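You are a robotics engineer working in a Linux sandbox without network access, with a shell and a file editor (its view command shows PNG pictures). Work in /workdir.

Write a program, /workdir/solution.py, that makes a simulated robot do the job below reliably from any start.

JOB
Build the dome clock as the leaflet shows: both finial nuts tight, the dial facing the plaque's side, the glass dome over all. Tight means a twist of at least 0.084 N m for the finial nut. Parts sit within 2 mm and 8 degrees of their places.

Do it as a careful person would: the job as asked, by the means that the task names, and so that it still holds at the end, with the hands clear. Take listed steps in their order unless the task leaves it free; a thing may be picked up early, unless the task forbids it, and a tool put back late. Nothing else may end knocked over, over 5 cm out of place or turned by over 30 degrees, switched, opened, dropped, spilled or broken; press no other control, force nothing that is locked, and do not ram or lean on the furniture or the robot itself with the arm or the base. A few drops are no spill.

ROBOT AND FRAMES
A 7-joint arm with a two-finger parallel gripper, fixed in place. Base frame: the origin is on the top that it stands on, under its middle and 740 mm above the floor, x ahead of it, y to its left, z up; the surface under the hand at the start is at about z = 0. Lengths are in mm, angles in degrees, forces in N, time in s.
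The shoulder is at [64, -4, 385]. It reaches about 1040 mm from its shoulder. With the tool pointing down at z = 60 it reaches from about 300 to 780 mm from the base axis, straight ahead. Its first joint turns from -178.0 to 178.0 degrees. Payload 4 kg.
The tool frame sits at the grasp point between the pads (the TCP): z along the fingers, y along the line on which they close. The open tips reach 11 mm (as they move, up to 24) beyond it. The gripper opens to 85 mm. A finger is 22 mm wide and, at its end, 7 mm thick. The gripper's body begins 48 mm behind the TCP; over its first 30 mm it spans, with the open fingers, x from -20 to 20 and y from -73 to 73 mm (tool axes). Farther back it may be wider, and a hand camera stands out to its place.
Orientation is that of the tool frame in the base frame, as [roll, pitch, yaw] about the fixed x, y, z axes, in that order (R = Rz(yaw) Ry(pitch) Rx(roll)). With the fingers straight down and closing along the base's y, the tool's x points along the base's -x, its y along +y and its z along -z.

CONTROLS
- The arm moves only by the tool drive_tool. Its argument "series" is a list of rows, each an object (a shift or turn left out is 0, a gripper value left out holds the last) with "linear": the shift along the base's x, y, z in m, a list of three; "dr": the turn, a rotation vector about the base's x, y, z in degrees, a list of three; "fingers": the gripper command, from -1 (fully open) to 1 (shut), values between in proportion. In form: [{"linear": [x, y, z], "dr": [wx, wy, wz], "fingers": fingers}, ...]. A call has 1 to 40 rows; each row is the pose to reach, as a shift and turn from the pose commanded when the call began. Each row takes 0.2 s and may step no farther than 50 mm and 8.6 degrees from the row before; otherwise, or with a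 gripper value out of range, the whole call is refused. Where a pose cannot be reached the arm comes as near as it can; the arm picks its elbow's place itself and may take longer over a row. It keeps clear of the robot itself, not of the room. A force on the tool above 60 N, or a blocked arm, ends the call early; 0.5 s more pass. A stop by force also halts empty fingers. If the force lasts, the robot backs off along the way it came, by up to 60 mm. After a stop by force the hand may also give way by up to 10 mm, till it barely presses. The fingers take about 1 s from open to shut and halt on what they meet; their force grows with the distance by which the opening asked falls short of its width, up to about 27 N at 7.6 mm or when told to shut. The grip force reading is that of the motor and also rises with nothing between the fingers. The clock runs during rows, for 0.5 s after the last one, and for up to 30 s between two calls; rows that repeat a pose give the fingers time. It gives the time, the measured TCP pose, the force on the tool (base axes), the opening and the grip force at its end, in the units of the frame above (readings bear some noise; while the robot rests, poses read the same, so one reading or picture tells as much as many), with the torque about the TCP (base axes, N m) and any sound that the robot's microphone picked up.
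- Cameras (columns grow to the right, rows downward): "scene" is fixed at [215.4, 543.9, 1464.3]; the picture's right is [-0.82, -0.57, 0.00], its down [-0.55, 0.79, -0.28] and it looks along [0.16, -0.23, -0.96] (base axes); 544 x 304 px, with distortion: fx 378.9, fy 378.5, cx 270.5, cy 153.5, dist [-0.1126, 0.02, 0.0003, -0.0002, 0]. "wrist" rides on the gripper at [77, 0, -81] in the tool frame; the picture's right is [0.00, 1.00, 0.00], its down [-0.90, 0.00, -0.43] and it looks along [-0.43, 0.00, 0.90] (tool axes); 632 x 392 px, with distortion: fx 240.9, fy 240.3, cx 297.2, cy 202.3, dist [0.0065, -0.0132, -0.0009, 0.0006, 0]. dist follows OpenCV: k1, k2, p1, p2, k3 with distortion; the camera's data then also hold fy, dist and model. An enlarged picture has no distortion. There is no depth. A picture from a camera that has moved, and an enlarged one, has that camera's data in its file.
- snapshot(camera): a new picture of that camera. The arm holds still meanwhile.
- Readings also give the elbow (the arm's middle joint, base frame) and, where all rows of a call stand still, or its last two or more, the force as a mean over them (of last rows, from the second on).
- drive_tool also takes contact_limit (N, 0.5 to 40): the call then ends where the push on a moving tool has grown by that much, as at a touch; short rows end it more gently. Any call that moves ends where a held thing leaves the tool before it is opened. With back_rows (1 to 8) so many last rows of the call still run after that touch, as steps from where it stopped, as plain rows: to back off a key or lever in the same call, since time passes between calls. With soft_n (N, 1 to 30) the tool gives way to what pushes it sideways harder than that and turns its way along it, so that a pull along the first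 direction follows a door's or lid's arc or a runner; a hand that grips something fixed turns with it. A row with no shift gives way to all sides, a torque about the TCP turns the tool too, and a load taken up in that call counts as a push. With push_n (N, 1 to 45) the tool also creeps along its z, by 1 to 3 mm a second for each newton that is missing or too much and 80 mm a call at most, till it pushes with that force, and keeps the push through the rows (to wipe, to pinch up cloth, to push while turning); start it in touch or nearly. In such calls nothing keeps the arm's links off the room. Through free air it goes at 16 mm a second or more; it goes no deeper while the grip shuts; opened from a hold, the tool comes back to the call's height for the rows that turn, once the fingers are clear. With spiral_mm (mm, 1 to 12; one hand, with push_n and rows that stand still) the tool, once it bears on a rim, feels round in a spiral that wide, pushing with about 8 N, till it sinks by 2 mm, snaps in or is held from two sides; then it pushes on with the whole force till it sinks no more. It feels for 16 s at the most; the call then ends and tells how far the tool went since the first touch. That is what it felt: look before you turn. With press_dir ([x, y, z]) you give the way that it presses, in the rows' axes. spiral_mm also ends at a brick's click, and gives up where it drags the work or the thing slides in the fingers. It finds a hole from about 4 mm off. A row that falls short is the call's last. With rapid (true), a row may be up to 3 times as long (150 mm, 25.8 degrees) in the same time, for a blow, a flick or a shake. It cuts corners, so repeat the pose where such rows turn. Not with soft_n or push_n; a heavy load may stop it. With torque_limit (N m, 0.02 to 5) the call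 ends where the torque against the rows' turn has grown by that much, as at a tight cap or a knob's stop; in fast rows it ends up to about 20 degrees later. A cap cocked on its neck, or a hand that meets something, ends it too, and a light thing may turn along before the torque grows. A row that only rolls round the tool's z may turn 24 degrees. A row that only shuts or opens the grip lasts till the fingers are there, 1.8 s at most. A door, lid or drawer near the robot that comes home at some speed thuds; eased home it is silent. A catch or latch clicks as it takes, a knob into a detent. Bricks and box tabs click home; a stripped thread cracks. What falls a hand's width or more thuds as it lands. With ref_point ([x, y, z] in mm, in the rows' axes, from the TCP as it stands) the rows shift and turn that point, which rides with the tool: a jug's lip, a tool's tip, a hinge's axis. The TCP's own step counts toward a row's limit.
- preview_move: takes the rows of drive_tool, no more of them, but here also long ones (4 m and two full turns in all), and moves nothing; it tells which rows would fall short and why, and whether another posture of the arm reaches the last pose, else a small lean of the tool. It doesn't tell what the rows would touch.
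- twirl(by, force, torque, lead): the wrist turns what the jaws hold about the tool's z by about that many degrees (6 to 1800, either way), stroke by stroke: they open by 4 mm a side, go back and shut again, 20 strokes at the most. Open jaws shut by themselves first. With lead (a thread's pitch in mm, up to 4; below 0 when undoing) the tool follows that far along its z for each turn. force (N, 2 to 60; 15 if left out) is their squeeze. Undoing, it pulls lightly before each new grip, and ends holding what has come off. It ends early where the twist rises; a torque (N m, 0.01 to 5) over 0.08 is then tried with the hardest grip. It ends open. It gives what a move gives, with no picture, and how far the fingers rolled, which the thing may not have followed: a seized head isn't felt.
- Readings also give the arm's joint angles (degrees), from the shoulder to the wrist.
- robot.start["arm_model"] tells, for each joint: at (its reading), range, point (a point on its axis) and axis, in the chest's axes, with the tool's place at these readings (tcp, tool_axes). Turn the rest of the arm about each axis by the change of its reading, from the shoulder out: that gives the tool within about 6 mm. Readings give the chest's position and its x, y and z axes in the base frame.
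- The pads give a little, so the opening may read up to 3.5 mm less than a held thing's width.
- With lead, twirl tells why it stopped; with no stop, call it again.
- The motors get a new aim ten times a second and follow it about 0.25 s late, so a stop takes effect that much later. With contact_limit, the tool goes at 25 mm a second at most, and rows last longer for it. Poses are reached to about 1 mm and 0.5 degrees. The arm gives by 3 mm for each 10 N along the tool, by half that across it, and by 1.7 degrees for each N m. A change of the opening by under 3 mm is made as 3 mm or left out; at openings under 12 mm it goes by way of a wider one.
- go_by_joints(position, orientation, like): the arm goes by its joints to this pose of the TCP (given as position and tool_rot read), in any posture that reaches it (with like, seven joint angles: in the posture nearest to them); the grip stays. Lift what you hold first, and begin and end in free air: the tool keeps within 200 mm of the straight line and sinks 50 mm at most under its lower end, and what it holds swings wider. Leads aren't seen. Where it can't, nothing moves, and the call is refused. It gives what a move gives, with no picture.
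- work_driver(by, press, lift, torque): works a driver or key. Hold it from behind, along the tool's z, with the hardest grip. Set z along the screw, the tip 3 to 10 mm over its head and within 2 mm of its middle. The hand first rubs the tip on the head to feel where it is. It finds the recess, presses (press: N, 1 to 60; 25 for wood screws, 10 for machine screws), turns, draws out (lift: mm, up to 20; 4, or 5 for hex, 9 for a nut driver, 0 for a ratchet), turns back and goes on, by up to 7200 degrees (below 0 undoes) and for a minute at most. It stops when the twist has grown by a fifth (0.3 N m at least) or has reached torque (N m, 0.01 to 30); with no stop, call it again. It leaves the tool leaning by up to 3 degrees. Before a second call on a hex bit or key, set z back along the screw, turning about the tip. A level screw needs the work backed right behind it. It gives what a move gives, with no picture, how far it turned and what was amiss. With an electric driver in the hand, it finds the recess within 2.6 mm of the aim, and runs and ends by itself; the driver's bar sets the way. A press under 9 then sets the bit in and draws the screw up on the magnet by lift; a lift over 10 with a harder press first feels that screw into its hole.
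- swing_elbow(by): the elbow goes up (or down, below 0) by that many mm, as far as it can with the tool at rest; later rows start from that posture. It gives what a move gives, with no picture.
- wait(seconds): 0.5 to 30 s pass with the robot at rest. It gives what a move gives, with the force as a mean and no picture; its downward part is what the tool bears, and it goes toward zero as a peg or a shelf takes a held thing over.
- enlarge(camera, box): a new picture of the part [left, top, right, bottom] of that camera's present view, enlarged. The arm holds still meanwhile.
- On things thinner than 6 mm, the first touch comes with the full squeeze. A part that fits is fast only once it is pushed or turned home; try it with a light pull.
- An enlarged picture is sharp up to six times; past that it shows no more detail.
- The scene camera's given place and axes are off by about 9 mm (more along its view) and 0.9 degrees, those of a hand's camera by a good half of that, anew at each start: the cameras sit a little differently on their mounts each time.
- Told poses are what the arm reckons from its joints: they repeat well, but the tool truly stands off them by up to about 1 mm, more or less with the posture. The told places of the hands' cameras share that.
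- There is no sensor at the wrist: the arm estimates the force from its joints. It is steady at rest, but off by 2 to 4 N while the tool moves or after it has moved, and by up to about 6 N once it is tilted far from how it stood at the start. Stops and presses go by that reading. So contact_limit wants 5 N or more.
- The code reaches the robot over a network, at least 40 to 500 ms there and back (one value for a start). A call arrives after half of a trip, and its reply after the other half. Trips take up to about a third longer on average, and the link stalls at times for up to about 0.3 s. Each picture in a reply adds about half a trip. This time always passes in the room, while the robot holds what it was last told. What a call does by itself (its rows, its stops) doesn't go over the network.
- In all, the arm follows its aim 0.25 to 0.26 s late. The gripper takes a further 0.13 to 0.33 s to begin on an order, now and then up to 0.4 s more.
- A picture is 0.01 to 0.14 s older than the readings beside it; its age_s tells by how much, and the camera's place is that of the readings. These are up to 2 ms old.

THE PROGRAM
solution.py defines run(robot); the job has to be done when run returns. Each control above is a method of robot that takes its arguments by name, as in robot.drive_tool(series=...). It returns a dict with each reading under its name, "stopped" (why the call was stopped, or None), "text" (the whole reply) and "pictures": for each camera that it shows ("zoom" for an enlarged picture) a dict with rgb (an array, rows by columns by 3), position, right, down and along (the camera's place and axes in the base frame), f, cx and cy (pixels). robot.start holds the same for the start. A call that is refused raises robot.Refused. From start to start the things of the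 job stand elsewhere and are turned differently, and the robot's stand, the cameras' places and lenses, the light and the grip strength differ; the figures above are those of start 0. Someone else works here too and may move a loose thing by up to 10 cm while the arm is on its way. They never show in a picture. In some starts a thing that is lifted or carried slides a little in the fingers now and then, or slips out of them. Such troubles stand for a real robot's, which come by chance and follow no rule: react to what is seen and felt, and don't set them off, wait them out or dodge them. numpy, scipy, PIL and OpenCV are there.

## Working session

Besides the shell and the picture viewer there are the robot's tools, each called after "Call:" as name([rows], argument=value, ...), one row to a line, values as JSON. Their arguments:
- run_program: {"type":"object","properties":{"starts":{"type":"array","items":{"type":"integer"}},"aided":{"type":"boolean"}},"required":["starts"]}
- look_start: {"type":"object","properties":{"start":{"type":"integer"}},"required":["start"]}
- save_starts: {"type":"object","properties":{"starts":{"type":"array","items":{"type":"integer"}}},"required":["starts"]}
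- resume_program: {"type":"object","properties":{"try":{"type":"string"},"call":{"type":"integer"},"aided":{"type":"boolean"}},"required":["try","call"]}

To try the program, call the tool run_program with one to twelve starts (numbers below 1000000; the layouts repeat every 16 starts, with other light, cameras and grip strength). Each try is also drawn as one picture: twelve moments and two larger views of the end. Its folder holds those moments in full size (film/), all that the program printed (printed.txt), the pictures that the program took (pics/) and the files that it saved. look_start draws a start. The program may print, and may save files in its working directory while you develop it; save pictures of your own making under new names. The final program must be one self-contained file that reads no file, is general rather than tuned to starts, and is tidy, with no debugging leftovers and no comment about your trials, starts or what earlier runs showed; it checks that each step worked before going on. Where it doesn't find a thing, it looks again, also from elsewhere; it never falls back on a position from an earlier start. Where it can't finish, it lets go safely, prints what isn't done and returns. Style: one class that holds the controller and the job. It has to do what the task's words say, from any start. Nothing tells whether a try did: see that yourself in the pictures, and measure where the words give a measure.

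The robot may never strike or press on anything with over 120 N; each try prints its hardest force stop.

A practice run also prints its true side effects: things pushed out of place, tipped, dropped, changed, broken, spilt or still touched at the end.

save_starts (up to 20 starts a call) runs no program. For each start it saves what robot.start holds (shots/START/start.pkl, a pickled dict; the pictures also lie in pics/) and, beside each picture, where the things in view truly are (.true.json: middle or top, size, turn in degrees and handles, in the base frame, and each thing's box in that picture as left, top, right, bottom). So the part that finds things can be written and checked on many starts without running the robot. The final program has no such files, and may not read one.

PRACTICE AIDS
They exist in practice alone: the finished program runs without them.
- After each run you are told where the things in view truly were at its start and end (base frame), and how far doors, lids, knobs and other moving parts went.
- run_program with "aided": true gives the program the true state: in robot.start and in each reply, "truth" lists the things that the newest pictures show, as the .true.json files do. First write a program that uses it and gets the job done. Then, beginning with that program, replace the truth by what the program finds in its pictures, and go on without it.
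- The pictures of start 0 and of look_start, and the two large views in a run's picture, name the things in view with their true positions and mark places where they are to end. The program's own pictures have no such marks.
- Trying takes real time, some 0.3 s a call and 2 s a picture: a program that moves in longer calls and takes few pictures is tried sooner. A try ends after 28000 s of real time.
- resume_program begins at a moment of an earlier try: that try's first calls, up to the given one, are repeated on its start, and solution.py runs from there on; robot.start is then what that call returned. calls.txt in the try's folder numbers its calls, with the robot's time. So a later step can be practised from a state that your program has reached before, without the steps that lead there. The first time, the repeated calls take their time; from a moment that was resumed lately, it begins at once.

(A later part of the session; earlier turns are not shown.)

```bash
cd /workdir; cat dev/p3.py dev/p4.py
```

```text
# --------------------------------------------------------------------------------------- vision

def project(view, points):
    """The pixels and depths at which a view shows points."""
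    local = (np.asarray(points, float) - view.pose[:3, 3]) @ view.pose[:3, :3]
    depth = np.maximum(local[..., 2], 1e-3)
    return local[..., :2] * (view.f / depth)[..., None] + view.centre, depth


def rays(view, pixels):
    flat = (np.asarray(pixels, float) - view.centre) / view.f
    return np.concatenate([flat, np.ones(flat.shape[:-1] + (1,))], axis=-1) @ view.pose[:3, :3].T


def inside(view, pixels, border=2):
    size = np.array(view.rgb.shape[1::-1])
    return np.all((pixels >= border) & (pixels < size - 1 - border), axis=-1)


def sample(image, pixels):
    """An image's values at an array of pixels with two leading axes."""
    return cv2.remap(image, pixels.astype(np.float32), None, cv2.INTER_LINEAR, borderMode=cv2.BORDER_REPLICATE)


@lru_cache(18)
def blurred(view, blur):
    mix = np.array([[0.2, 0.25, 0.15], [0.0, 0.9, -0.9], [0.7, -0.7, 0.0]], np.float32)
    return cv2.GaussianBlur(cv2.transform(view.rgb.astype(np.float32), mix), (0, 0), max(blur, 0.7))


def channels(view, blur):
    """Brightness and two colour differences of a view, smoothed by about so many pixels."""
    return blurred(view, round(2 * max(blur, 0.5) ** 0.5) ** 2 / 4)


def outline(shape, T, view, blockers=(), count=200):
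    """Points on those edges of a model that a view can show, with the edges' directions, in the model's frame."""
    eye = carry(inverse(T), view.pose[:3, 3])
    sight = eye - shape.a
    sight /= np.linalg.norm(sight, axis=1, keepdims=True)
    left, right = np.sum(sight * shape.left, axis=1), np.sum(sight * shape.right, axis=1)
    shown = np.nonzero((left * right < 0) | (shape.sharp & (np.minimum(left, right) > 0.05)))[0]
    span = shape.b[shown] - shape.a[shown]
    length = np.linalg.norm(np.cross(span, sight[shown]), axis=1) + 1e-9
    total = np.cumsum(length)
    spacing = total[-1] / count / 12
    marks = (np.arange(12 * count) + 0.5) * spacing
    edge = np.searchsorted(total, marks)
    points = shape.b[shown[edge]] - span[edge] * ((total[edge] - marks) / length[edge])[:, None]
    framed = np.nonzero(inside(view, project(view, carry(T, points))[0], 4))[0]
    stride = max(1, round(len(framed) / count))
    points, edge = points[framed[::stride]], edge[framed[::stride]]
    keep = ~hidden(points, eye, shape, margin=-0.04, owner=shape.owner[shown[edge]])
    world = carry(T, points)
    for other, at, margin in list(blockers) + view.blockers:
        if keep.any():
            keep[keep] = ~hidden(world[keep], view.pose[:3, 3], other, at, margin)
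    along = span[edge][keep]
    return points[keep], along / np.linalg.norm(along, axis=1, keepdims=True), stride * spacing


def edge_geometry(view, T, points, along):
    """Pixels, depths and the unit normals in the picture of edge points."""
    pixels, depth = project(view, carry(T, points))
    tangent = project(view, carry(T, points + 0.05 * along))[0] - pixels
    tangent /= np.linalg.norm(tangent, axis=1, keepdims=True) + 1e-12
    return pixels, depth, tangent[:, ::-1] * [1, -1]


def find_edges(view, pixels, normal, reach):
    """For each pixel the offset along its normal, within about reach pixels, to the likeliest edge, and its strength."""
    step = max(0.7, reach / 5)
    image = channels(view, 0.8 * step)
    offsets = np.arange(-11, 12) * step
    line = pixels[:, None] + normal[:, None] * offsets[:, None]
    tangent = (normal[:, ::-1] * [1, -1] * 1.6 * step)[:, None]
    profile = sum(sample(image, line + k * tangent) for k in (-1, 0, 1)) / 3
    slope = np.linalg.norm(profile[:, 2:] - profile[:, :-2], axis=2) / (profile[:, 1:-1, 0] + 25)
    centre, before, after = slope[:, 1:-1], slope[:, :-2], slope[:, 2:]
    offsets = offsets[2:-2]
    strength = centre ** 2 / (centre ** 2 + 0.07 ** 2) * ((centre >= before) & (centre > after))
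    best = np.argmax(strength * np.sqrt(np.sqrt(centre)) * np.exp(-0.5 * (offsets / reach) ** 2), axis=1)
    rows = np.arange(len(best))
    a, b, c = before[rows, best], centre[rows, best], after[rows, best]
    fraction = np.clip(0.5 * (c - a) / np.maximum(2 * b - a - c, 1e-6), -0.5, 0.5)
    return offsets[best] + fraction * step, strength[rows, best]


def fit(shape, T, views, others=(), reaches=(1.2, 0.7, 0.35, 0.2), slack=(20, 20, 20, 60, 60, 60),
        prior=None, count=200, axes=np.eye(3)):
    """Moves a model until its edges lie on the edges in the views, each of which may be a little out of place.

    slack is how far the pose may plausibly differ from the prior, along and about the three given axes.
    Returns the pose, the share of the model's edges that the views confirm, and the length confirmed.
    """
    prior = T if prior is None else prior
    both = np.kron(np.eye(2), axes)
    stiffness = both / np.square(np.asarray(slack, float)) @ both.T
    firmness = np.eye(3) / (0.25 if len(views) > 1 else 0.001) ** 2
    offsets = np.zeros((len(views), 3))
    for reach in reaches:
        edges = []
        for view, offset in zip(views, offsets):
            points, along, spacing = outline(shape, T, view, others, count)
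            if len(points) >= 6:
                pixels, depth, normal = edge_geometry(view, shift(offset) @ T, points, along)
                grain = depth.mean() / view.f
                away, strength = find_edges(view, pixels, normal, max(reach / grain, 1.0))
                edges.append(Record(view=view, offset=offset, points=points, targets=pixels + normal * away[:, None],
                                    normal=normal, strength=strength, grain=grain, spacing=spacing))
        if not edges:
            return T, 0.0, 0.0
        for narrowing in (1.0, 0.7, 0.5, 0.4):
            middle = carry(T, shape.middle)
            hessian = stiffness.copy()
            gradient = stiffness @ np.r_[carry(prior, shape.middle) - middle, twist(T, prior)]
            for e in edges:
                world = carry(T, e.points)
                pixels, depth = project(e.view, world + e.offset)
                miss = np.sum((e.targets - pixels) * e.normal, axis=1) * depth / e.view.f
                slant = np.sum(e.normal * (pixels - e.view.centre), axis=1) / e.view.f
                push = np.column_stack([e.normal, -slant]) @ e.view.pose[:3, :3].T
                jacobian = np.hstack([push, np.radians(np.cross(world - middle, push))])
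                width = max(reach * narrowing, 0.5 * e.grain)
                weight = e.strength / (1 + (miss / width) ** 2) ** 2 * 40 / count / (0.08 + 0.3 * e.grain) ** 2
                e.hessian = jacobian.T @ (jacobian * weight[:, None])
                e.gradient = jacobian.T @ ((miss + push @ e.offset) * weight)
                e.give = np.linalg.inv(e.hessian[:3, :3] + firmness)
                e.hits = np.sum(e.strength * np.exp(-0.5 * (miss / (0.07 + 0.5 * e.grain)) ** 2))
                hessian += e.hessian - e.hessian[:, :3] @ e.give @ e.hessian[:3]
                gradient += e.gradient - e.hessian[:, :3] @ e.give @ e.gradient[:3]
            step = np.linalg.solve(hessian, gradient)
            T = shift(middle + step[:3]) @ turn(step[3:]) @ shift(-middle) @ T
            for e in edges:
                e.offset[:] = e.give @ (e.gradient - e.hessian @ step)[:3]
    share = sum(e.hits for e in edges) / sum(len(e.points) for e in edges)
    return T, share, sum(e.hits * e.spacing for e in edges) / len(views)



# -------------------------------------------------------------------------------- finding things

CHANCE = 0.12


def camera_pose(shot):
    T = shift(shot["position"])
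    T[:3, :3] = Rotation.from_matrix(np.column_stack([shot["right"], shot["down"], shot["along"]])).as_matrix()
    return T


def grid(x0, x1, y0, y1, step, z=0.0, at=np.eye(4)):
    """Points in rows and columns on a level plane."""
    x, y = np.meshgrid(np.arange(x0, x1, step), np.arange(y0, y1, step))
    return carry(at, np.stack([x, y, np.full(x.shape, z)], axis=-1))


def shades(view):
    """The logarithms of a view's red, green and blue."""
    return np.log(cv2.GaussianBlur(view.rgb.astype(np.float32), (0, 0), 0.7) + 10)


@lru_cache(6)
def evidence(view, colour, wood):
    """1 where a view has a colour and -1 where it has not, judged against the shades of the boards' wood."""
    r, g, b = (shade - level for shade, level in zip(cv2.split(shades(view)), wood))
    glare = np.clip(g + wood[1] - 5.42, 0, 1) * 6
    cues = {"brass": g - b + 0.4 * (g - r) + glare - 0.15, "ivory": np.minimum(b - 0.1, b - r - 0.2), "wood": 0.25 + r - g}
    return np.clip(cues[colour] / 0.1, -1, 1)


def open_sight(view, others=()):
    """The pixels of a view that neither the fingers nor those of some other things that have a margin cover."""
    mask = np.ones(view.rgb.shape[:2], np.uint8)
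    for shape, T, margin in view.blockers + list(others):
        middle, depth = project(view, carry(T, shape.middle))
        for hull in shape.hulls:
            if hull.opaque and margin > 0 and (depth < 2 * shape.radius or inside(view, middle, -2 * shape.radius * view.f / depth)):
                pixels, depths = project(view, carry(T, hull.corners))
                if depths.max() > 5:
                    polygon = cv2.convexHull(np.clip(pixels, -20000, 20000).round().astype(np.int32))
                    cv2.fillConvexPoly(mask, polygon, 0)
                    cv2.polylines(mask, [polygon], True, 0, int(2 * margin * view.f / max(depths.mean(), 60)) + 2)
    return mask


def flatten(view, image, points, mask):
    """The values of an image of a view at a grid of points, and where a mask lets the view show these points."""
    pixels, depth = project(view, points)
    shown = inside(view, pixels) & (depth > 30)
    pixels = np.clip(pixels, -10, 10000)
    return sample(image, pixels), shown & (sample(mask, pixels) > 0)


def consensus(views, colour, wood, points, others=()):
    """How well the views agree that each point of a grid has a colour, from -1 to 1."""
    total, weights = np.zeros((2, *points.shape[:2]), np.float32)
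    for view in views:
        value, shown = flatten(view, evidence(view, colour, wood), points, open_sight(view, others))
        total += value * shown
        weights += shown
    return (total - 0.5) / (weights + 0.5)


def find_mat(views):
    """The pose of the green work mat, with x along it and y away from the robot, and the shades of the wooden boards on it."""
    points = grid(-300, 1100, -700, 1000, 5.0)
    layers = [flatten(view, cv2.GaussianBlur(shades(view), (0, 0), 1.2), points, open_sight(view)) for view in views]
    green = np.max([np.where(shown, np.minimum(s[..., 1] - s[..., 0], 2 * (s[..., 1] - s[..., 2]) + 0.25), -1)
                    for s, shown in layers], axis=0)
    mask = (green > np.sort(green, axis=None)[-1000] - 0.12).astype(np.uint8)
    mask = cv2.morphologyEx(mask, cv2.MORPH_OPEN, np.ones((4, 4), np.uint8))
    if not mask.any():
        raise Trouble("the work mat is not in sight")
    centre, size, direction = cv2.minAreaRect(points[mask > 0][:, :2].astype(np.float32))
    mat = shift(*centre, 0) @ turn(Z, direction + 90 * (size[0] < size[1]))
    mat = mat @ turn(Z, 180 * (mat[:3, 1] @ mat[:3, 3] < 0))
    boards = (mask == 0) & np.all(np.abs(carry(inverse(mat), points)) < [300, 110, 1], axis=-1)
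    return mat, tuple(np.median(np.concatenate([s[shown & boards] for s, shown in layers[1:]]), axis=0))


def on_level(poses, sights, height=0.0):
    """Where sight lines, each given in its own camera's frame, meet a level plane."""
    lines = np.einsum("nij,nj->ni", poses[:, :3, :3], sights)
    return poses[:, :2, 3] + lines[:, :2] * ((height - poses[:, 2, 3]) / lines[:, 2])[:, None]


def landmarks(views):
    """Spots that two views from different places both show, as the told poses and the sight lines of both."""
    sift = cv2.SIFT_create(1000, contrastThreshold=0.01, enable_precise_upscale=True)
    marks, pairs = [], []
    for view in views:
        points, looks = sift.detectAndCompute(cv2.cvtColor(view.rgb, cv2.COLOR_RGB2GRAY), open_sight(view))
        if len(points) > 20:
            sights = rays(view, [point.pt for point in points]) @ view.pose[:3, :3]
            poses = np.tile(view.told, (len(points), 1, 1))
            marks.append(Record(looks=looks, sights=sights, poses=poses, places=on_level(poses, sights)))
    for a, b in combinations(marks, 2):
        near = (cdist(a.places, b.places) < 35).astype(np.uint8)
        if np.abs(a.poses[0] - b.poses[0]).max() > 5 and near.sum() > 500:
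            choices = [m for m in cv2.BFMatcher().knnMatch(a.looks, b.looks, 2, near) if len(m) == 2]
            sure = [(m.queryIdx, m.trainIdx) for m, rival in choices if m.distance < min(0.7 * rival.distance, 250)]
            if len(sure) > 5:
                i, j = np.transpose(sure)
                pairs.append((a.poses[i], a.sights[i], b.poses[j], b.sights[j]))
    if not pairs:
        raise Trouble("the hand camera could not be calibrated")
    return [np.concatenate(column) for column in zip(*pairs)]


def calibrate(views):
    """Finds how the hand camera really sits, from the grain of the table and the boards seen from several places.

    Returns the correction of the camera's told pose and the places at which the table was recognised.
    """
    poses, sights, other_poses, other_sights = landmarks(views)

    def gaps(error, height):
        correction = shift(error[:3]) @ turn(error[3:])
        return on_level(poses @ correction, sights, height) - on_level(other_poses @ correction, other_sights, height)

    def settle(error, widths, heights):
        for width in widths:
            misses = np.linalg.norm([gaps(error, height) for height in heights], axis=2)
            height, weight = np.take(heights, misses.argmin(axis=0)), 1 / (1 + (misses.min(axis=0) / width) ** 2)
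            miss, *others = ((gaps(error + e, height) * weight[:, None]).ravel() for e in 0.01 * np.eye(7, 6, -1))
            error = error - np.linalg.lstsq(np.transpose(others - miss) / 0.01, miss)[0]
        return np.sum(weight ** 2), error

    rough = settle(np.zeros(6), np.geomspace(12, 0.8, 12), [0.0])[1]
    up = np.r_[poses[0, 2, :3], 0, 0, 0]
    error = max((settle(rough + up * rise, np.geomspace(1.5, 0.5, 8), [0.0, BOARD_TOP]) for rise in (0, 4.5, 9)),
                key=lambda result: result[0])[1]
    correction = shift(error[:3]) @ turn(error[3:])
    return correction, on_level(poses @ correction, sights)[np.linalg.norm(gaps(error, 0.0), axis=1) < 0.6]


def best_views(views, place, others=(), most=7):
    """The sharpest views that show a place, each from another side."""
    chosen = []
    for view in sorted(views, key=lambda view: project(view, place)[1] / view.f):
        eye = view.pose[:3, 3]
        if (inside(view, project(view, place)[0], 8) and all(angle(eye - place, v.pose[:3, 3] - place) > 6 for v in chosen)
                and not any(hidden(place[None], eye, shape, T)[0] for shape, T, _ in view.blockers + list(others))):
            chosen.append(view)
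    return chosen[:most]


def patches(scores, points, distance, band, headings):
    """The likeliest poses, best first, of a patch in a map. distance tells how far outside of it a point lies."""
    step = np.linalg.norm(points[0, 1] - points[0, 0])
    along = bearing(points[0, 1] - points[0, 0])
    reach = 230 // step * step
    matches = []
    for yaw in headings:
        around = grid(-reach, reach + 1, -reach, reach + 1, step, at=turn(Z, -yaw))
        outside = distance(around[..., 0], around[..., 1])
        stencil = np.select([outside < -band, outside < 0, outside < band], [0.1, 1, -1]).astype(np.float32)
        matches.append(cv2.filter2D(scores, -1, stencil, borderType=cv2.BORDER_CONSTANT))
    match, poses = np.max(matches, axis=0), []
    for _ in range(3):
        best = np.unravel_index(match.argmax(), match.shape)
        poses.append(shift(points[best] * [1, 1, 0]) @ turn(Z, along + headings[np.argmax([m[best] for m in matches])]))
        match[np.linalg.norm(points - points[best], axis=-1) < 30] = -np.inf
    return poses


def attitudes(kind, tilt, spin):
    """A kind of thing at a tilt in all headings, with its middle over the origin and its lowest point level with it."""
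    for yaw in np.arange(0, 360 if tilt % 180 else max(kind.period, 1), 24 if kind.shape.radius < 20 else 12):
        T = turn(Z, yaw) @ turn(Y, tilt) @ turn(Z, spin)
        yield shift(-carry(T, kind.shape.middle) * [1, 1, 0] - Z * carry(T, kind.shape.corners)[:, 2].min()) @ T


def silhouettes(kind, spot, views, masks, wood):
    """The poses near a spot on its support in which a kind of thing would explain most of its colour, with that area."""
    size, step, height = 96, kind.shape.radius / 22, spot[2] + 7
    points = grid(*np.array([-size, size - 1] * 2) * step / 2, step, 7, shift(spot))
    maps = scipy.fft.rfft2([np.multiply(*flatten(view, evidence(view, kind.colour, wood), points, mask))
                            for view, mask in zip(views, masks)])
    moves = np.stack(np.meshgrid(*[np.fft.fftfreq(size, 1 / size) * step] * 2), axis=-1)
    too_far = np.linalg.norm(moves, axis=-1) > 6 + 0.55 * kind.shape.radius

    def match(T):
        stencils = np.zeros((len(views), size, size), np.float32)
        hulls = [(carry(T, hull.corners), kind.paint.get(i, 1)) for i, hull in enumerate(kind.shape.hulls)]
        for stencil, view in zip(stencils, views):
            eye = view.pose[:3, 3]
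            for corners, paint in sorted(hulls, key=lambda hull: -np.linalg.norm(hull[0].mean(axis=0) - eye)):
                flat = eye + (corners - eye) * ((height - eye[2]) / (corners[:, 2:] - eye[2]))
                polygon = cv2.convexHull(((flat - points[0, 0])[:, :2] * 8 / step).astype(np.int32))
                cv2.fillConvexPoly(stencil, polygon, paint, shift=3)
        areas = scipy.fft.irfft2(np.sum(maps * scipy.fft.rfft2(stencils).conj(), axis=0)) * step ** 2 / len(views)
        best = np.unravel_index(np.where(too_far, -np.inf, areas).argmax(), areas.shape)
        return areas[best], shift(*moves[best], 0) @ T

    found = []
    for rest in kind.rests:
        matches = [match(shift(spot) @ T) for T in attitudes(kind, *rest)]
        areas = np.array([area for area, _ in matches])
        peaks = np.nonzero((areas >= np.roll(areas, 1)) & (areas >= np.roll(areas, -1)))[0]
        found += [matches[i] for i in peaks[np.argsort(-areas[peaks])[:2]]]
    return found


def recognise(kinds, spots, views, others, wood):
    """Which of some kinds of thing is near one of the spots, as (kind, pose, share of its edges seen), or None."""
    masks = [open_sight(view, others) for view in views]
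    guesses = [(area, kind, T) for kind in kinds for spot in spots
               for area, T in silhouettes(kind, spot, views, masks, wood)]
    most = max(area for area, _, _ in guesses)
    dice = np.random.default_rng(0)

    def judge(kind, T):
        slack = (6, 6, 0.2, 0.1, 0.1, 20) if abs(T[2, 2]) > 0.9998 else (6, 6, 3, 20, 20, 20)
        T, share, length = fit(kind.shape, T, views, others, np.geomspace(1 + kind.shape.radius / 12, 0.3, 5), slack, count=120)
        return Record(merit=length * (1 - CHANCE / max(share, 0.01)), kind=kind, pose=T, share=share)

    def varied(result, change):
        middle = shift(result.kind.shape.hulls[0].middle)
        return max(result, judge(result.kind, result.pose @ middle @ change @ inverse(middle)), key=lambda r: r.merit)

    results = [judge(kind, T) for area, kind, T in guesses if area > max(0.7 * most, 30)]
    for _ in range(6 if results else 0):
        results = sorted(results, key=lambda r: -r.merit)[:6]
        for axis in (X, Y, Z):
            results[0] = varied(results[0], turn(axis, 180))
        if results[0].share > 0.55:
            break
        results = [varied(r, shift(dice.normal(0, r.kind.shape.radius / 20, 3)) @ turn(dice.normal(0, 7, 3))) for r in results]
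    return max(results, key=lambda r: r.merit, default=None)
```

```bash
cd /workdir; cat dev/p4b.py; sed -n 1,300p dev/p5.py
```

```text
def find_hole(ball, views, others):
    """The likeliest direction of a ball's hole, and how plainly the views show its rims there."""
    count = 4000
    tilt = np.arccos(np.linspace(-0.999, 0.9, count))
    axes = Rotation.from_euler("yz", np.column_stack([tilt, 2.39996 * np.arange(count)])).as_matrix().transpose(0, 2, 1)
    around = np.array([heading(degrees) for degrees in range(0, 360, 18)])
    rims = np.concatenate([radius * around - depth * Z for radius, depth in ((4, 7.5), (2.9, 7.5), (2.1, 6.7))]) @ axes
    along = np.tile(np.cross(Z, around), (3, 1)) @ axes
    scores = np.zeros(count)
    for view in views:
        middle = carry(fit(BALL.shape, ball, [view], others, (1, 0.5, 0.25), (1, 1, 1, 0.1, 0.1, 0.1))[0], 7.5 * Z)
        eye = unit(view.pose[:3, 3] - middle)
        pixels, depth, normal = (values.reshape(count, 60, -1) for values in
                                 edge_geometry(view, shift(middle), rims.reshape(-1, 3), along.reshape(-1, 3)))
        scale = view.f / depth.mean()
        smooth = channels(view, 0.35 * scale)
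        detail = (channels(view, 0.1 * scale) - smooth) / (smooth[..., :1] + 25)
        step = np.linalg.norm(np.subtract(*(sample(detail, pixels + s * 0.16 * scale * normal) for s in SIDES)), axis=-1)
        facing = (-axes[:, 2] @ eye > 0.15)[:, None] | ((rims @ eye > 0) & (np.arange(60) < 20))
        length = np.linalg.norm(np.cross(along, eye), axis=-1) * facing * (np.linalg.norm(np.cross(rims, eye), axis=-1) < 8)
        scores += np.sum(length * (step ** 2 / (step ** 2 + 0.05 ** 2) - 0.3), axis=1)
    return -axes[scores.argmax(), 2], scores.max()


# -------------------------------------------------------------------------------------- gripping

LEANS = np.arange(-40, 70, 2)


@lru_cache(None)
def grips(kind):
    """The ways to hold a kind of thing: its pose in the hand, its width there, and how poor a grip that is."""
    ways = []
    for (point, across, width, depths), pitch, offset in product(kind.holds, range(-170, 171, 5), (0, 3.5, -3.5, 7, -7)):
        for depth, skew in product(depths, (0, 18, -18) if kind is NUT else (0,)):
            hold = (shift(offset, 0, fingertip(width) - depth) @ turn(Y, 180 + pitch) @ turn(X, skew)
                    @ turn(Z, 90 - across) @ shift(-point))
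            x, y, z = carry(hold, kind.shape.cloud).T
            askew = 0.17 * abs(skew)
            if not np.any((abs(x) < 12) & (abs(y) > (width + askew) / 2 + 1.5) & (z < fingertip(width) + 1)):
                cost = (0.2 * offset ** 2 + 12 * (depths[0] / depth - 1) + 0.1 * abs(pitch) + 3 * abs(skew)
                        + 20 * (width != kind.holds[0][2]))
                ways.append(Record(hold=hold, point=point, width=width + askew, pitch=pitch, cost=cost))
    return ways


def coaxial(grip):
    """Whether a grip holds a thing so that the wrist turns it about its own axis."""
    return abs(grip.hold[0, 3]) < 1.5 and angle(grip.hold[:3, 2], -Z) < 4


def lowest(shape, T):
    return (shape.corners @ T[2, :3]).min() + T[2, 3]


@lru_cache(None)
def undersides(width):
    """For each lean of the tool, which way is up in the hand, and how far the hand reaches down as it lets go."""
    tools = [pointing(0, lean) for lean in LEANS]
    return np.array([T[2, :3] for T in tools]), np.array([lowest(hand(round(width)), T) for T in tools])


def releases(kind, grip):
    """For each lean of the tool, how badly a held thing would stand if set down so, and the TCP's height for that."""
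    ups, hand_bottom = undersides(grip.width)
    bottom = (carry(grip.hold, kind.shape.corners) @ ups.T).min(axis=0)
    tilt = np.degrees(np.arccos(np.clip(ups @ grip.hold[:3, 2], -1, 1)))
    drop = np.maximum(bottom - hand_bottom + 1.3, 0.5)
    cost = np.where(tilt < kind.settles, 30 * tilt / max(kind.settles, 1), 100 + np.maximum(np.abs(tilt - 80) / 2, 4 * (tilt - 100)))
    if kind is CREST:
        cost = 100 + 3 * np.abs(tilt - 90)
    return cost + 4 * drop ** 2 + 0.1 * np.abs(LEANS), drop - bottom


# ------------------------------------------------------------------------------------ the worker

SEEN, SURE = 0.22, 0.35  # shares of the edges of a model that have to be confirmed
EMPTY = 1.0
MARGIN = 12.0
LOOSE_TOP, ALL_TOP = 84.0, 292.0
SIGHT = unit([-0.57, 0, 0.82])
TORQUES, STROKE, PITCH = [0.125] * 17 + [0.105] * 13, 150, 0.8
DOME_ENTRY = 6.1
LEVEL = (30, 30, 0.05, 0.02, 0.02, 15)


class Thing:
    """Something on the table. Its seat is its pose on the clock's base, once it has been put there."""

    def __init__(self, kind, pose):
        self.kind, self.pose, self.seat = kind, pose, None
        self.staged = False


class Clockmaker:
    """Controls the arm and builds the clock."""

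    def __init__(self, robot):
        self.robot = robot
        self.held = self.grip = None
        self.read(robot.start)
        self.lenses = robot.start["pictures"]
        self.lens = self.lenses["wrist"]
        self.mount = inverse(self.tool) @ camera_pose(self.lens)
        self.mounts = []
        self.correction = self.mat = np.eye(4)
        self.table, self.wall = np.array([-np.inf, np.inf]), np.inf
        self.things = [Thing(STAND, np.eye(4))]
        self.floor = 0.0
        self.lost, self.shunned = [], []
        self.dice = np.random.default_rng(1)

    # ------------------------------------------------------------------------------- moving

    def read(self, reply, aim=None):
        """Takes in a reply. The aim is the pose that the arm is now told to hold, if it got there."""
        self.tool = shift(reply["position"])
        self.tool[:3, :3] = Rotation.from_euler("xyz", reply["tool_rot"], degrees=True).as_matrix()
        self.gap = reply["finger_gap"]
        self.joints = np.array(reply["joint angles"], float)
        self.force = np.array(reply["contact_force"], float)
        stopped = reply.get("stopped")
        if aim is not None and not stopped and np.linalg.norm(aim[:3, 3] - self.tool[:3, 3]) > 5:
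            stopped = "it fell short"
        if stopped and aim is not None:
            self.shunned.append(aim)
        self.aim = self.tool if stopped or aim is None else aim
        thing = self.held
        if thing and (stopped or self.gap > EMPTY):
            thing.pose = self.tool @ self.grip.hold
        if thing and self.gap <= EMPTY:
            self.held = self.grip = None
            self.lose(thing)
            raise Trouble(f"the {thing.kind.name} slipped out of the fingers")
        return stopped

    def glide(self, goal, step=25.0, **options):
        """Moves the tool along a straight line. Returns why it was stopped, if it was."""
        way, rotation = goal[:3, 3] - self.aim[:3, 3], twist(self.aim, goal)
        count = min(38, int(max(np.linalg.norm(way) / step, np.linalg.norm(rotation) / 6)) + 1)
        shares = np.minimum(np.arange(1, count + 3) / count, 1)
        rows = [{"linear": (way * s / 1000).tolist(), "dr": (rotation * s).tolist()} for s in shares]
        return self.read(self.robot.drive_tool(series=rows, **options), goal)

    def lower(self, goal, step):
        """Glides until the tool touches something. The force reading is rough, so a touch has to be felt twice."""
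        return self.glide(goal, step, contact_limit=7) and self.glide(goal, step, contact_limit=7)

    def misgivings(self, T):
        """A cost for a pose of the tool that is like those which it has failed to get to."""
        return 40 * sum(np.linalg.norm((T - U)[:2, 3]) < 30 and np.abs(T - U)[:3, :3].max() < 0.3 for U in self.shunned)

    def rise(self, height, step=25.0):
        self.check(self.glide(shift(Z * height) @ self.aim, step))

    def withdraw(self):
        """Rises until the fingers can open and shut freely."""
        cloud = self.obstacles()
        for height in range(0, 240, 15):
            if all(self.clear(shift(Z * height) @ self.aim, gap, cloud, grip=self.grip, leeway=np.inf) for gap in (10, 50, 85)):
                break
        if height:
            self.glide(shift(Z * height) @ self.aim)

    def open_to(self, gap):
        if abs(gap - self.gap) > 1.5:
            self.read(self.robot.drive_tool(series=[{"fingers": float(np.clip(1 - gap / 42.5, -1, 1))}]), self.aim)

    def obstacles(self, but=()):
        """Points on everything that the hand has to keep clear of."""
        return np.concatenate([carry(thing.pose, thing.kind.shape.cloud) for thing in self.things
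                               if thing is not self.held and thing not in but])

    def over_table(self, points, margin):
        """Which points lie over the known part of the table, grown by a margin, and short of the wall behind it."""
        local = carry(inverse(self.mat), points)[..., :2]
        return np.all((local > self.table[0] - margin) & (local < self.table[1] + margin), axis=-1) & (local[..., 1] < self.wall)

    def bodies(self, tool, gap, grip):
        """The model, the pose and the corners of the hand, and of the held thing if its grip is given."""
        bodies = [(hand(round(gap)), tool)] + ([(self.held.kind.shape, tool @ grip.hold)] if grip else [])
        return [(shape, T, carry(T, shape.corners)) for shape, T in bodies]

    def overstep(self, corners):
        """How far some points stick out of the room that the hand may use."""
        local = carry(inverse(self.mat), corners)[:, :2]
        off_table = np.maximum(self.table[0] - local, local - self.table[1]).max() - 100
        near_arm = np.minimum(85 - np.linalg.norm((corners - SHOULDER)[:, :2], axis=1), corners[:, 2] - 90).max()
        return max(off_table, near_arm, local[:, 1].max() - self.wall, self.floor - corners[:, 2].min())

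    def clear(self, tool, gap, cloud, margin=MARGIN, below=MARGIN, grip=None, leeway=0.0):
        """Whether the hand, and the held thing if its grip is given, can come straight down to a pose."""
        return not any(np.any(corners[:, 2] - below < self.support(corners, 2)) or self.overstep(corners) > leeway
                       or touches(shape, T, cloud, margin, below) for shape, T, corners in self.bodies(tool, gap, grip))

    def stand_off(self, T, cloud):
        """Where to rise from a pose or to come down to it: at the pose itself or, close to the robot, farther out."""
        out = (T[:3, 3] - SHOULDER) * [1, 1, 0]
        for _ in range(int(190 - np.linalg.norm(out)) // 10 if T[2, 3] < 150 else 0):
            farther = shift(10 * unit(out) + 4 * Z) @ T
            if not self.clear(farther, self.gap, cloud, 1, 1, self.grip, np.inf):
                break
            T = farther
        return T

    def station(self, joints, tool):
        """A pose that the arm may pass on its way, with the joint angles there."""
        overstep = max(self.overstep(corners) for _, _, corners in self.bodies(tool, self.gap, self.grip))
        return Record(joints=joints, tool=tool, overstep=overstep)

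    def lifts(self, T, joints, cloud):
        """The clear stations straight above a pose, as high as the arm rises with ease."""
        stations, allowed = [], np.maximum(excess(joints) + 2, -3)
        for height in np.arange(0, max(520 - T[2, 3], 1), 25):
            above = shift(Z * height) @ T
            joints, previous = nudged(joints, above), joints
            strain = np.max(excess(joints) - allowed)
            awkward = strain > 0 or np.abs(joints - previous).max() > 25 or joints[5] * previous[5] < 25
            if strain > 8 or awkward and stations and stations[-1].overstep <= 0:
                break
            if self.clear(above, self.gap, cloud, grip=self.grip, leeway=np.inf):
                stations.append(self.station(joints, above))
        least = min((station.overstep for station in stations), default=0)
        return [station for station in stations if station.overstep <= max(least + 3, 0)]

    def passage(self, a, b, cloud, margin=MARGIN):
        """Whether the arm stays clear while its joints go straight from one station to another."""
        leeway = max(a.overstep, b.overstep, -5) + 5
        count = np.abs(b.joints - a.joints).max() / 3 + np.linalg.norm(b.tool[:3, 3] - a.tool[:3, 3]) / 12
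        for share in np.arange(1, count + 2) * 0.618034 % 1:
            elbow, wrist, tool = limbs(a.joints + share * (b.joints - a.joints))
            if not (self.clear(tool, self.gap, cloud, margin, margin, self.grip, leeway) and passes(elbow, wrist, cloud)):
                return False
        return True

    def direct(self, ups, downs, cloud):
        """The lowest pair of stations, one out of each of two lists, with a clear passage between them."""
        for level in sorted(station.tool[2, 3] for station in ups + downs):
            pair = [next((s for s in stations if s.tool[2, 3] >= level), stations[-1]) for stations in (ups, downs)]
            if self.passage(*pair, cloud):
                return pair

    def detour(self, ups, downs, cloud):
        """A clear way from one of some stations to one of some others, by stations picked at random."""
        def apart(a, b):
            return np.linalg.norm(a.joints - b.joints)

        vias = []
        for first, second, elbow, lean, last in self.dice.uniform([-120, -20, 45, -15, -160], [80, 45, 125, 50, 160], (250, 5)):
            joints = np.array([first, second, 0, elbow, 0, 180 - second - elbow - lean, last])
            tool = limbs(joints)[2]
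            if excess(joints).max() < 0 and self.clear(tool, self.gap, cloud, grip=self.grip):
                vias.append(self.station(joints, tool))
        trees = [[[station] for station in stations[::-3]] for stations in (ups, downs)]
        for via in sorted(vias, key=lambda via: apart(via, ups[-1]) + apart(via, downs[-1])):
            links = [next((way + [via] for way in sorted(tree, key=lambda way: apart(way[-1], via))[:4]
                           if self.passage(way[-1], via, cloud)), None) for tree in trees]
            if all(links):
                return links[0] + links[1][-2::-1]
            for tree, link in zip(trees, links):
                tree += [link] if link else []

    def follow(self, start, way, cloud):
        """Rises by way of a pose to the first of some stations and passes the others. Tells whether the arm complied."""
        for T in (start, way[0].tool):
            stopped = np.linalg.norm(T[:3, 3] - self.aim[:3, 3]) > 1.5 and self.glide(T)
            if stopped:
                self.check("force" in stopped and stopped)
                return False
        way = [self.station(nudged(self.joints, self.aim), self.aim)] + way[1:]
        if not self.passage(way[0], way[1], cloud, MARGIN - 4):
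            return False
        for joints in np.concatenate([legs(a.joints, b.joints) for a, b in zip(way, way[1:])]):
            tool = limbs(joints)[2]
            orientation = Rotation.from_matrix(tool[:3, :3]).as_euler("xyz", degrees=True)
            try:
                reply = self.robot.go_by_joints(position=tool[:3, 3].tolist(), orientation=orientation.tolist(),
                                                like=joints.tolist())
            except self.robot.Refused:
                return False
            self.check(self.read(reply, tool))
        return True

    def travel(self, goal):
        """Goes up, across and down to a pose, clear of everything that is known."""
        cloud = self.obstacles()
        end = self.stand_off(goal, cloud)
        for setbacks in range(6):
            start, joints = self.stand_off(self.aim, cloud), posture(end, self.joints)[0]
            ups = self.lifts(start, self.joints, cloud)[:1 if setbacks % 2 else None]
            downs = [] if joints is None else self.lifts(end, joints, cloud)
            way = ups and downs and (setbacks < 2 and self.direct(ups, downs, cloud) or self.detour(ups, downs, cloud))
            if way and self.follow(start, way, cloud):
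                for T in [goal] if end is goal else [end, goal]:
                    self.check(self.glide(T))
                return
            if not way and not setbacks % 2:
                break
        self.shunned.append(goal)
        raise NoWay("there is no clear way for the arm")

    def reach(self, goal):
        """Travels to a pose if there is a clear way to it, and tells whether there was."""
        try:
            self.travel(goal)
        except NoWay:
            return False
        return True

    def check(self, stopped):
        if stopped:
            raise Trouble(f"a move was stopped: {stopped}")

    # ------------------------------------------------------------------------------ looking

    def picture(self, box=None, camera="wrist"):
        """An undistorted view of a box of a camera's picture, or of all of it."""
        height, width = self.lenses[camera]["rgb"].shape[:2]
        box = [0, 0, width, height] if box is None else [int(v) for v in box]
        shot = self.robot.enlarge(camera=camera, box=box)["pictures"]["zoom"]
        told = camera_pose(shot)
        on_hand = camera == "wrist"
        if on_hand:
            self.mounts.append(inverse(self.tool) @ told)
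            self.tool = told @ inverse(self.mount)
        return Record(rgb=np.asarray(shot["rgb"]), told=told, pose=told @ self.correction if on_hand else told,
                      f=shot["f"], centre=np.array([shot["cx"], shot["cy"]]),
                      blockers=[(hand(round(self.gap), False), self.tool, 0.8)] if on_hand else [])

    def close_up(self, place, size):
        """An enlarged view of what lies within some distance of a place."""
        lens = Record(pose=self.tool @ self.mount @ self.correction, f=self.lens["f"],
                      centre=np.array([self.lens["cx"], self.lens["cy"]]))
        pixel, depth = project(lens, place)
        whole = np.array(self.lens["rgb"].shape[1::-1])
        half = whole * np.clip(size * lens.f / depth / whole[1], 1 / 12, 1 / 2)
        pixel = np.clip(pixel, half, whole - half)
        return self.picture(np.r_[pixel - half, pixel + half])

    def look(self, place, size, count, slant, distance, but=(), seen=()):
        """Enlarged views of a place from several sides, if possible at a slant from the vertical and at a distance."""
        cloud, others = self.obstacles(), self.others(*but)
        target = place + size / 3 * np.array([[0, 0, 0], X, -X, Y, -Y])
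        options = []
        for towards, lean, farther in product(range(0, 360, 15), range(-40, 61, 10), (1, 1.25, 1.6)):
            T = pointing(towards, lean)
            sight = T[:3, :3] @ SIGHT
            T = placed(T, place - farther * distance * sight - T[:3, :3] @ self.mount[:3, 3])
            cost = abs(angle(sight, -Z) - slant) + 30 * (farther - 1) + 0.2 * max(lean, 0)
            if cost < 60:
                joints, awkward = posture(T, self.joints)
                options += [(cost + 0.3 * awkward, T, sight, joints)] * (joints is not None)
        views, apart, failures = [], 1.6 * slant * np.sin(np.pi / max(count, 3)), 0
        while options and len(views) < count and failures < 8:
            sights = [place - view.pose[:3, 3] for view in [*seen, *views]]
            options.sort(key=lambda o: -o[0] - 0.03 * np.abs(o[3] - self.joints).sum() - self.misgivings(o[1])
                         - sum(max(0.0, apart - angle(o[2], sight)) for sight in sights))
            while options:
                _, T, _, _ = options.pop()
                eye = carry(T, self.mount[:3, 3])
                if (self.clear(T, self.gap, cloud, grip=self.grip)
                        and not any(hidden(target, eye, shape, at).sum() > 1 for shape, at, _ in others)):
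                    if self.reach(T):
                        views.append(self.close_up(place, size))
                    else:
                        failures += 1
                    break
        return views

    def overlook(self, place, towards, height=340):
        """Takes the hand high over a place, or as near to that as it comes with ease. Tells whether it got there."""
        out = (np.asarray(place) - SHOULDER) * [1, 1, 0]
```

```bash
cd /workdir; sed -n 300,520p dev/p5.py
```

```text
        out = (np.asarray(place) - SHOULDER) * [1, 1, 0]
        place = SHOULDER * [1, 1, 0] + unit(out) * np.clip(np.linalg.norm(out), 310, 620) + Z * height
        poses = [pointing(towards + extra, 0, place) for extra in (0, 15, -15, 30, -30)]
        poses.sort(key=lambda T: posture(T, self.joints)[1] + angle(T[:3, 0], heading(towards)) / 2)
        return any(self.reach(T) for T in poses)

    def survey(self):
        """Pictures of the whole work place from above everything on it."""
        stations = [(x, -50 * s, 90 * s) for s in SIDES for x in (-260, 0, 260)] + [(-100, 0, 0), (100, 0, 180)]
        stations = [(carry(self.mat, [x, y, 0]), bearing(self.mat[:3, 0]) + towards) for x, y, towards in stations]
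        stations.sort(key=lambda station: wrap(station[1] - bearing(station[0] - SHOULDER)))
        views, aside = [], self.dice.uniform(-25, 25, 3) * [1, 1, 0]
        self.floor = ALL_TOP
        for place, towards in stations:
            if self.overlook(place + aside, towards):
                views += [self.picture(box) for box in self.tiles()]
        self.floor = 0.0
        return views

    def get_bearings(self):
        """Finds the work mat, surveys the table and calibrates the hand camera. Returns the views of the survey."""
        self.floor = ALL_TOP
        self.open_to(85)
        wide = [self.picture(camera="scene"), self.picture()]
        away = shift(SHOULDER) @ turn(Z, min(MAST - 15 - self.joints[0], 0)) @ shift(-SHOULDER)
        self.glide(shift(Z * (360 - self.aim[2, 3])) @ away @ self.aim)
        centre = find_mat(wide)[0][:3, 3]
        for extra in (120, 0, -120):
            self.overlook(centre, bearing(centre - SHOULDER) + extra, 360)
            wide.append(self.picture())
        self.mat, self.wood = find_mat(wide)
        views = wide[2:] + self.survey()
        mount = np.mean(self.mounts[:4] + self.mounts[4::4], axis=0)
        self.mount = frame(mount[:3, 0], mount[:3, 2], mount[:3, 3])
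        self.correction, spots = calibrate(views)
        self.table = np.percentile((spots - self.mat[:2, 3]) @ self.mat[:2, :2], [0.3, 99.7], axis=0)
        for view in views:
            view.pose = view.told @ self.correction
        self.sight_fingers(views[6::4])
        return views

    def sight_fingers(self, views):
        """Refines the hand camera's calibration by where some views show the wide open fingers."""
        camera = self.mount @ self.correction
        fits = [fit(TIPS, np.eye(4), [Record(rgb=view.rgb, f=view.f, centre=view.centre, pose=camera, blockers=[])],
                    (), (2, 1.2, 0.7, 0.35, 0.2), (3, 3, 3, 0.01, 0.01, 0.01), count=400) for view in views]
        offsets = [T[:3, 3] * [1, 0, 1] for T, share, _ in fits if share > 0.4]
        if len(offsets) > 2:
            self.correction = inverse(self.mount) @ shift(-np.median(offsets, axis=0)) @ camera

    def tiles(self):
        """The whole picture of the hand camera, and three boxes that show its clear part twice as large."""
        height, width = self.lens["rgb"].shape[:2]
        corners = [(0, 0.08 * height), (0.45 * width, 0.08 * height), (0.22 * width, 0.4 * height)]
        return [None] + [(x, y, x + width / 2, y + height / 2) for x, y in corners]

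    # ------------------------------------------------------------------------ knowing the place

    def others(self, *but):
        """The known things that may hide something, as models, poses and margins."""
        return [(thing.kind.shape, thing.pose, -0.5 if thing.kind in BOARDS else 1.0) for thing in self.things
                if thing is not self.held and thing not in but]

    def support(self, points, margin=0.0):
        """The height of what things would lie on at some points: the table or a board."""
        height = np.zeros(np.shape(points)[:-1])
        for thing in self.things:
            if thing.kind in BOARDS:
                local = np.abs(carry(inverse(thing.pose), points)[..., :2])
                height[np.all(local < thing.kind.shape.hulls[0].high[:2] + margin, axis=-1)] = BOARD_TOP
        return height

    def the(self, kind):
        """The one thing of a kind."""
        for thing in self.things:
            if thing.kind is kind:
                return thing
        raise Trouble(f"the {kind.name} has not been found")

    def clock(self):
        """The base and the parts that are seated on it."""
        return [thing for thing in self.things if thing.seat is not None]

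    def missing(self):
        """The kinds of the parts whose places aren't known, one for each part."""
        kinds = [BASE] + [kind for kind, _ in STEPS]
        for thing in self.things:
            if thing.kind in kinds:
                kinds.remove(thing.kind)
        return kinds

    def standing(self, kind, T, views):
        """The pose of a thing that stands level near pose T, and the share of its edges that the views confirm."""
        views = best_views(views, carry(T, kind.shape.middle), self.others())
        return fit(kind.shape, T, views, self.others(), (6, 3, 1.5, 0.8), LEVEL, count=300)[:2]

    def find_boards(self, views):
        """Finds the two boards, and the parts that stand in their holders."""
        points = grid(-420, 421, -138, 139, 3.0, BOARD_TOP, self.mat)
        scores = consensus(views, "wood", self.wood, points, self.others())
        for board in BOARDS:
            a, b = board.shape.hulls[0].high[:2]
            options = []
            for T in patches(scores, points, lambda x, y: np.maximum(abs(x) - a, abs(y) - b), 10, range(-90, 90, 4)):
                for spin in (0, 180):
                    pose, share = self.standing(board, T @ turn(Z, spin), views)
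                    parts = [(part, *self.standing(part, pose @ at, views)) for owner, part, at in HOLDERS if owner is board]
                    options.append((share + np.mean([part[2] for part in parts]), pose, parts))
            _, pose, parts = max(options, key=lambda option: option[0])
            self.things += [Thing(board, pose)] + [Thing(part, T) for part, T, share in parts if share > SEEN]
            scores[self.support(points) > 0] = -1

    def find_leaflet(self, views):
        points = grid(-520, 520, -480, 480, 3.0, 0, self.mat)
        scores = consensus(views, "ivory", self.wood, points, self.others())
        guesses = patches(scores, points, lambda x, y: np.maximum(abs(x) - 212, np.where(y < 20, -y, 99)), 20,
                          range(-40, 41, 2))
        pose, _ = max((self.standing(LEAFLET, T, views) for T in guesses), key=lambda option: option[1])
        self.things.append(Thing(LEAFLET, pose))
        self.wall = carry(inverse(self.mat) @ pose, LEAFLET.shape.corners)[:, 1].max()

    def find_dome(self, views, points):
        """Looks for the dome by its knob."""
        points = points + DOME.holds[0][0]
        scores = consensus(views, "brass", self.wood, points, self.others())
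        options = [self.standing(DOME, T, views) for T in patches(scores, points, lambda x, y: np.hypot(x, y) - 11, 10, [0])]
        pose, share = max(options, key=lambda option: option[1])
        if share > SEEN:
            self.things.append(Thing(DOME, pose))

    def find_base(self, views, points):
        """Looks for the clock's base by its brass plate and its plaque."""
        points = points + Z * PLATE_TOP
        scores = consensus(views, "brass", self.wood, points, self.others())
        for T in patches(scores, points, lambda x, y: np.hypot(x, y) - 48, 12, [0]):
            T = self.standing(BASE, T, views)[0]
            ring = np.array([[T[:3, 3] + 63 * heading(degrees) + 8 * Z for degrees in range(360)]])
            plaque = ndimage.uniform_filter1d(consensus(views, "brass", self.wood, ring)[0], 33, mode="wrap").argmax()
            pose, share = self.standing(BASE, shift(T[:3, 3]) @ turn(Z, plaque + 90), views)
            if share > SEEN:
                self.things.append(Thing(BASE, pose))
                self.things[-1].seat = np.eye(4)
                return

    def find_clock(self):
        """Finds the base again after it has been moved, with all that is on it."""
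        base, clock = self.the(BASE), self.clock()
        self.floor = 50 + max(-lowest(thing.kind.shape, OVER @ thing.pose) for thing in clock)
        views = self.look(base.pose[:3, 3], 190, 4, 22, 450, but=self.things)
        self.floor = 0.0
        rest = [thing for thing in self.things if thing not in clock]
        self.things = list(rest)
        self.find_base(views, grid(-200, 200, -200, 200, 2.5, 0, base.pose))
        found, self.things = self.clock(), rest + clock
        if found:
            self.note(base, found[0].pose)

    def blobs(self, views, points, colour):
        """Where the views agree on a colour that no known thing explains, as middles and areas, largest first."""
        scores = consensus(views, colour, self.wood, points + (7 + self.support(points))[..., None] * Z, self.others())
        scores[~self.over_table(points, 15)] = -1
        labels, count = ndimage.label(ndimage.gaussian_filter(scores, 0.8) > -0.3)
        cell = np.linalg.norm(points[0, 1] - points[0, 0]) ** 2
        found = [(points[labels == label].mean(axis=0), np.sum(labels == label) * cell) for label in range(1, count + 1)
                 if scores[labels == label].max() > 0]
        return sorted((blob for blob in found if blob[1] > 45), key=lambda blob: -blob[1])

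    def identify(self, spot, kinds, size):
        """Looks closely at a spot and notes which of some kinds of thing is there."""
        views = self.look(spot + (0.4 * size + self.support(spot)) * Z, size, 3, 40, 215)
        spots = [spot + Z * height for height in {float(self.support(spot, 12 * s)) for s in SIDES}]
        found = len(views) > 1 and recognise(kinds, spots, views, self.others(), self.wood)
        if found and found.share > SEEN:
            if found.kind in (BALL, PLINTH, COLUMN) and found.pose[2, 2] < 0:
                found.pose = found.pose @ shift(2 * found.kind.shape.middle) @ OVER
            self.things.append(Thing(found.kind, found.pose))
            return self.things[-1]

    def scan(self, views, points):
        """Looks for the missing parts wherever the views show something new, within a grid of points on the table."""
        if BASE in self.missing():
            self.find_base(views, points)
        if DOME in self.missing():
            self.find_dome(views, points)
        empty = [np.full(3, np.inf)]
        self.floor = LOOSE_TOP
        for colour in ["brass"] * 3 + ["ivory"]:
            if any(kind.colour == colour for kind in self.missing()):
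                for spot, area in self.blobs(views, points, colour)[:20]:
                    kinds = [kind for kind in dict.fromkeys(self.missing()) if kind not in (BASE, DOME)
                             and kind.colour == colour and (kind is COLUMN or 0.33 * kind.shape.radius ** 2 < area)]
                    size = 8 + 1.3 * max((kind.shape.radius for kind in kinds), default=0)
                    if kinds and cdist([spot], empty).min() > 5 and not self.identify(spot, kinds, size):
                        empty.append(spot)
        self.floor = 0.0

    def whole_table(self):
        return grid(-620, 620, -480, 480, 2.5, 0, self.mat)

    def take_stock(self):
        """Finds everything on the table, with further surveys if something is missing."""
        if len(self.things) == 1:
            views = self.get_bearings()
            self.find_leaflet(views)
            self.find_base(views, self.whole_table())
            self.find_boards(views)
            self.scan(views, self.whole_table())
        for _ in range(2):
            if self.missing():
                self.scan(self.survey(), self.whole_table())
```

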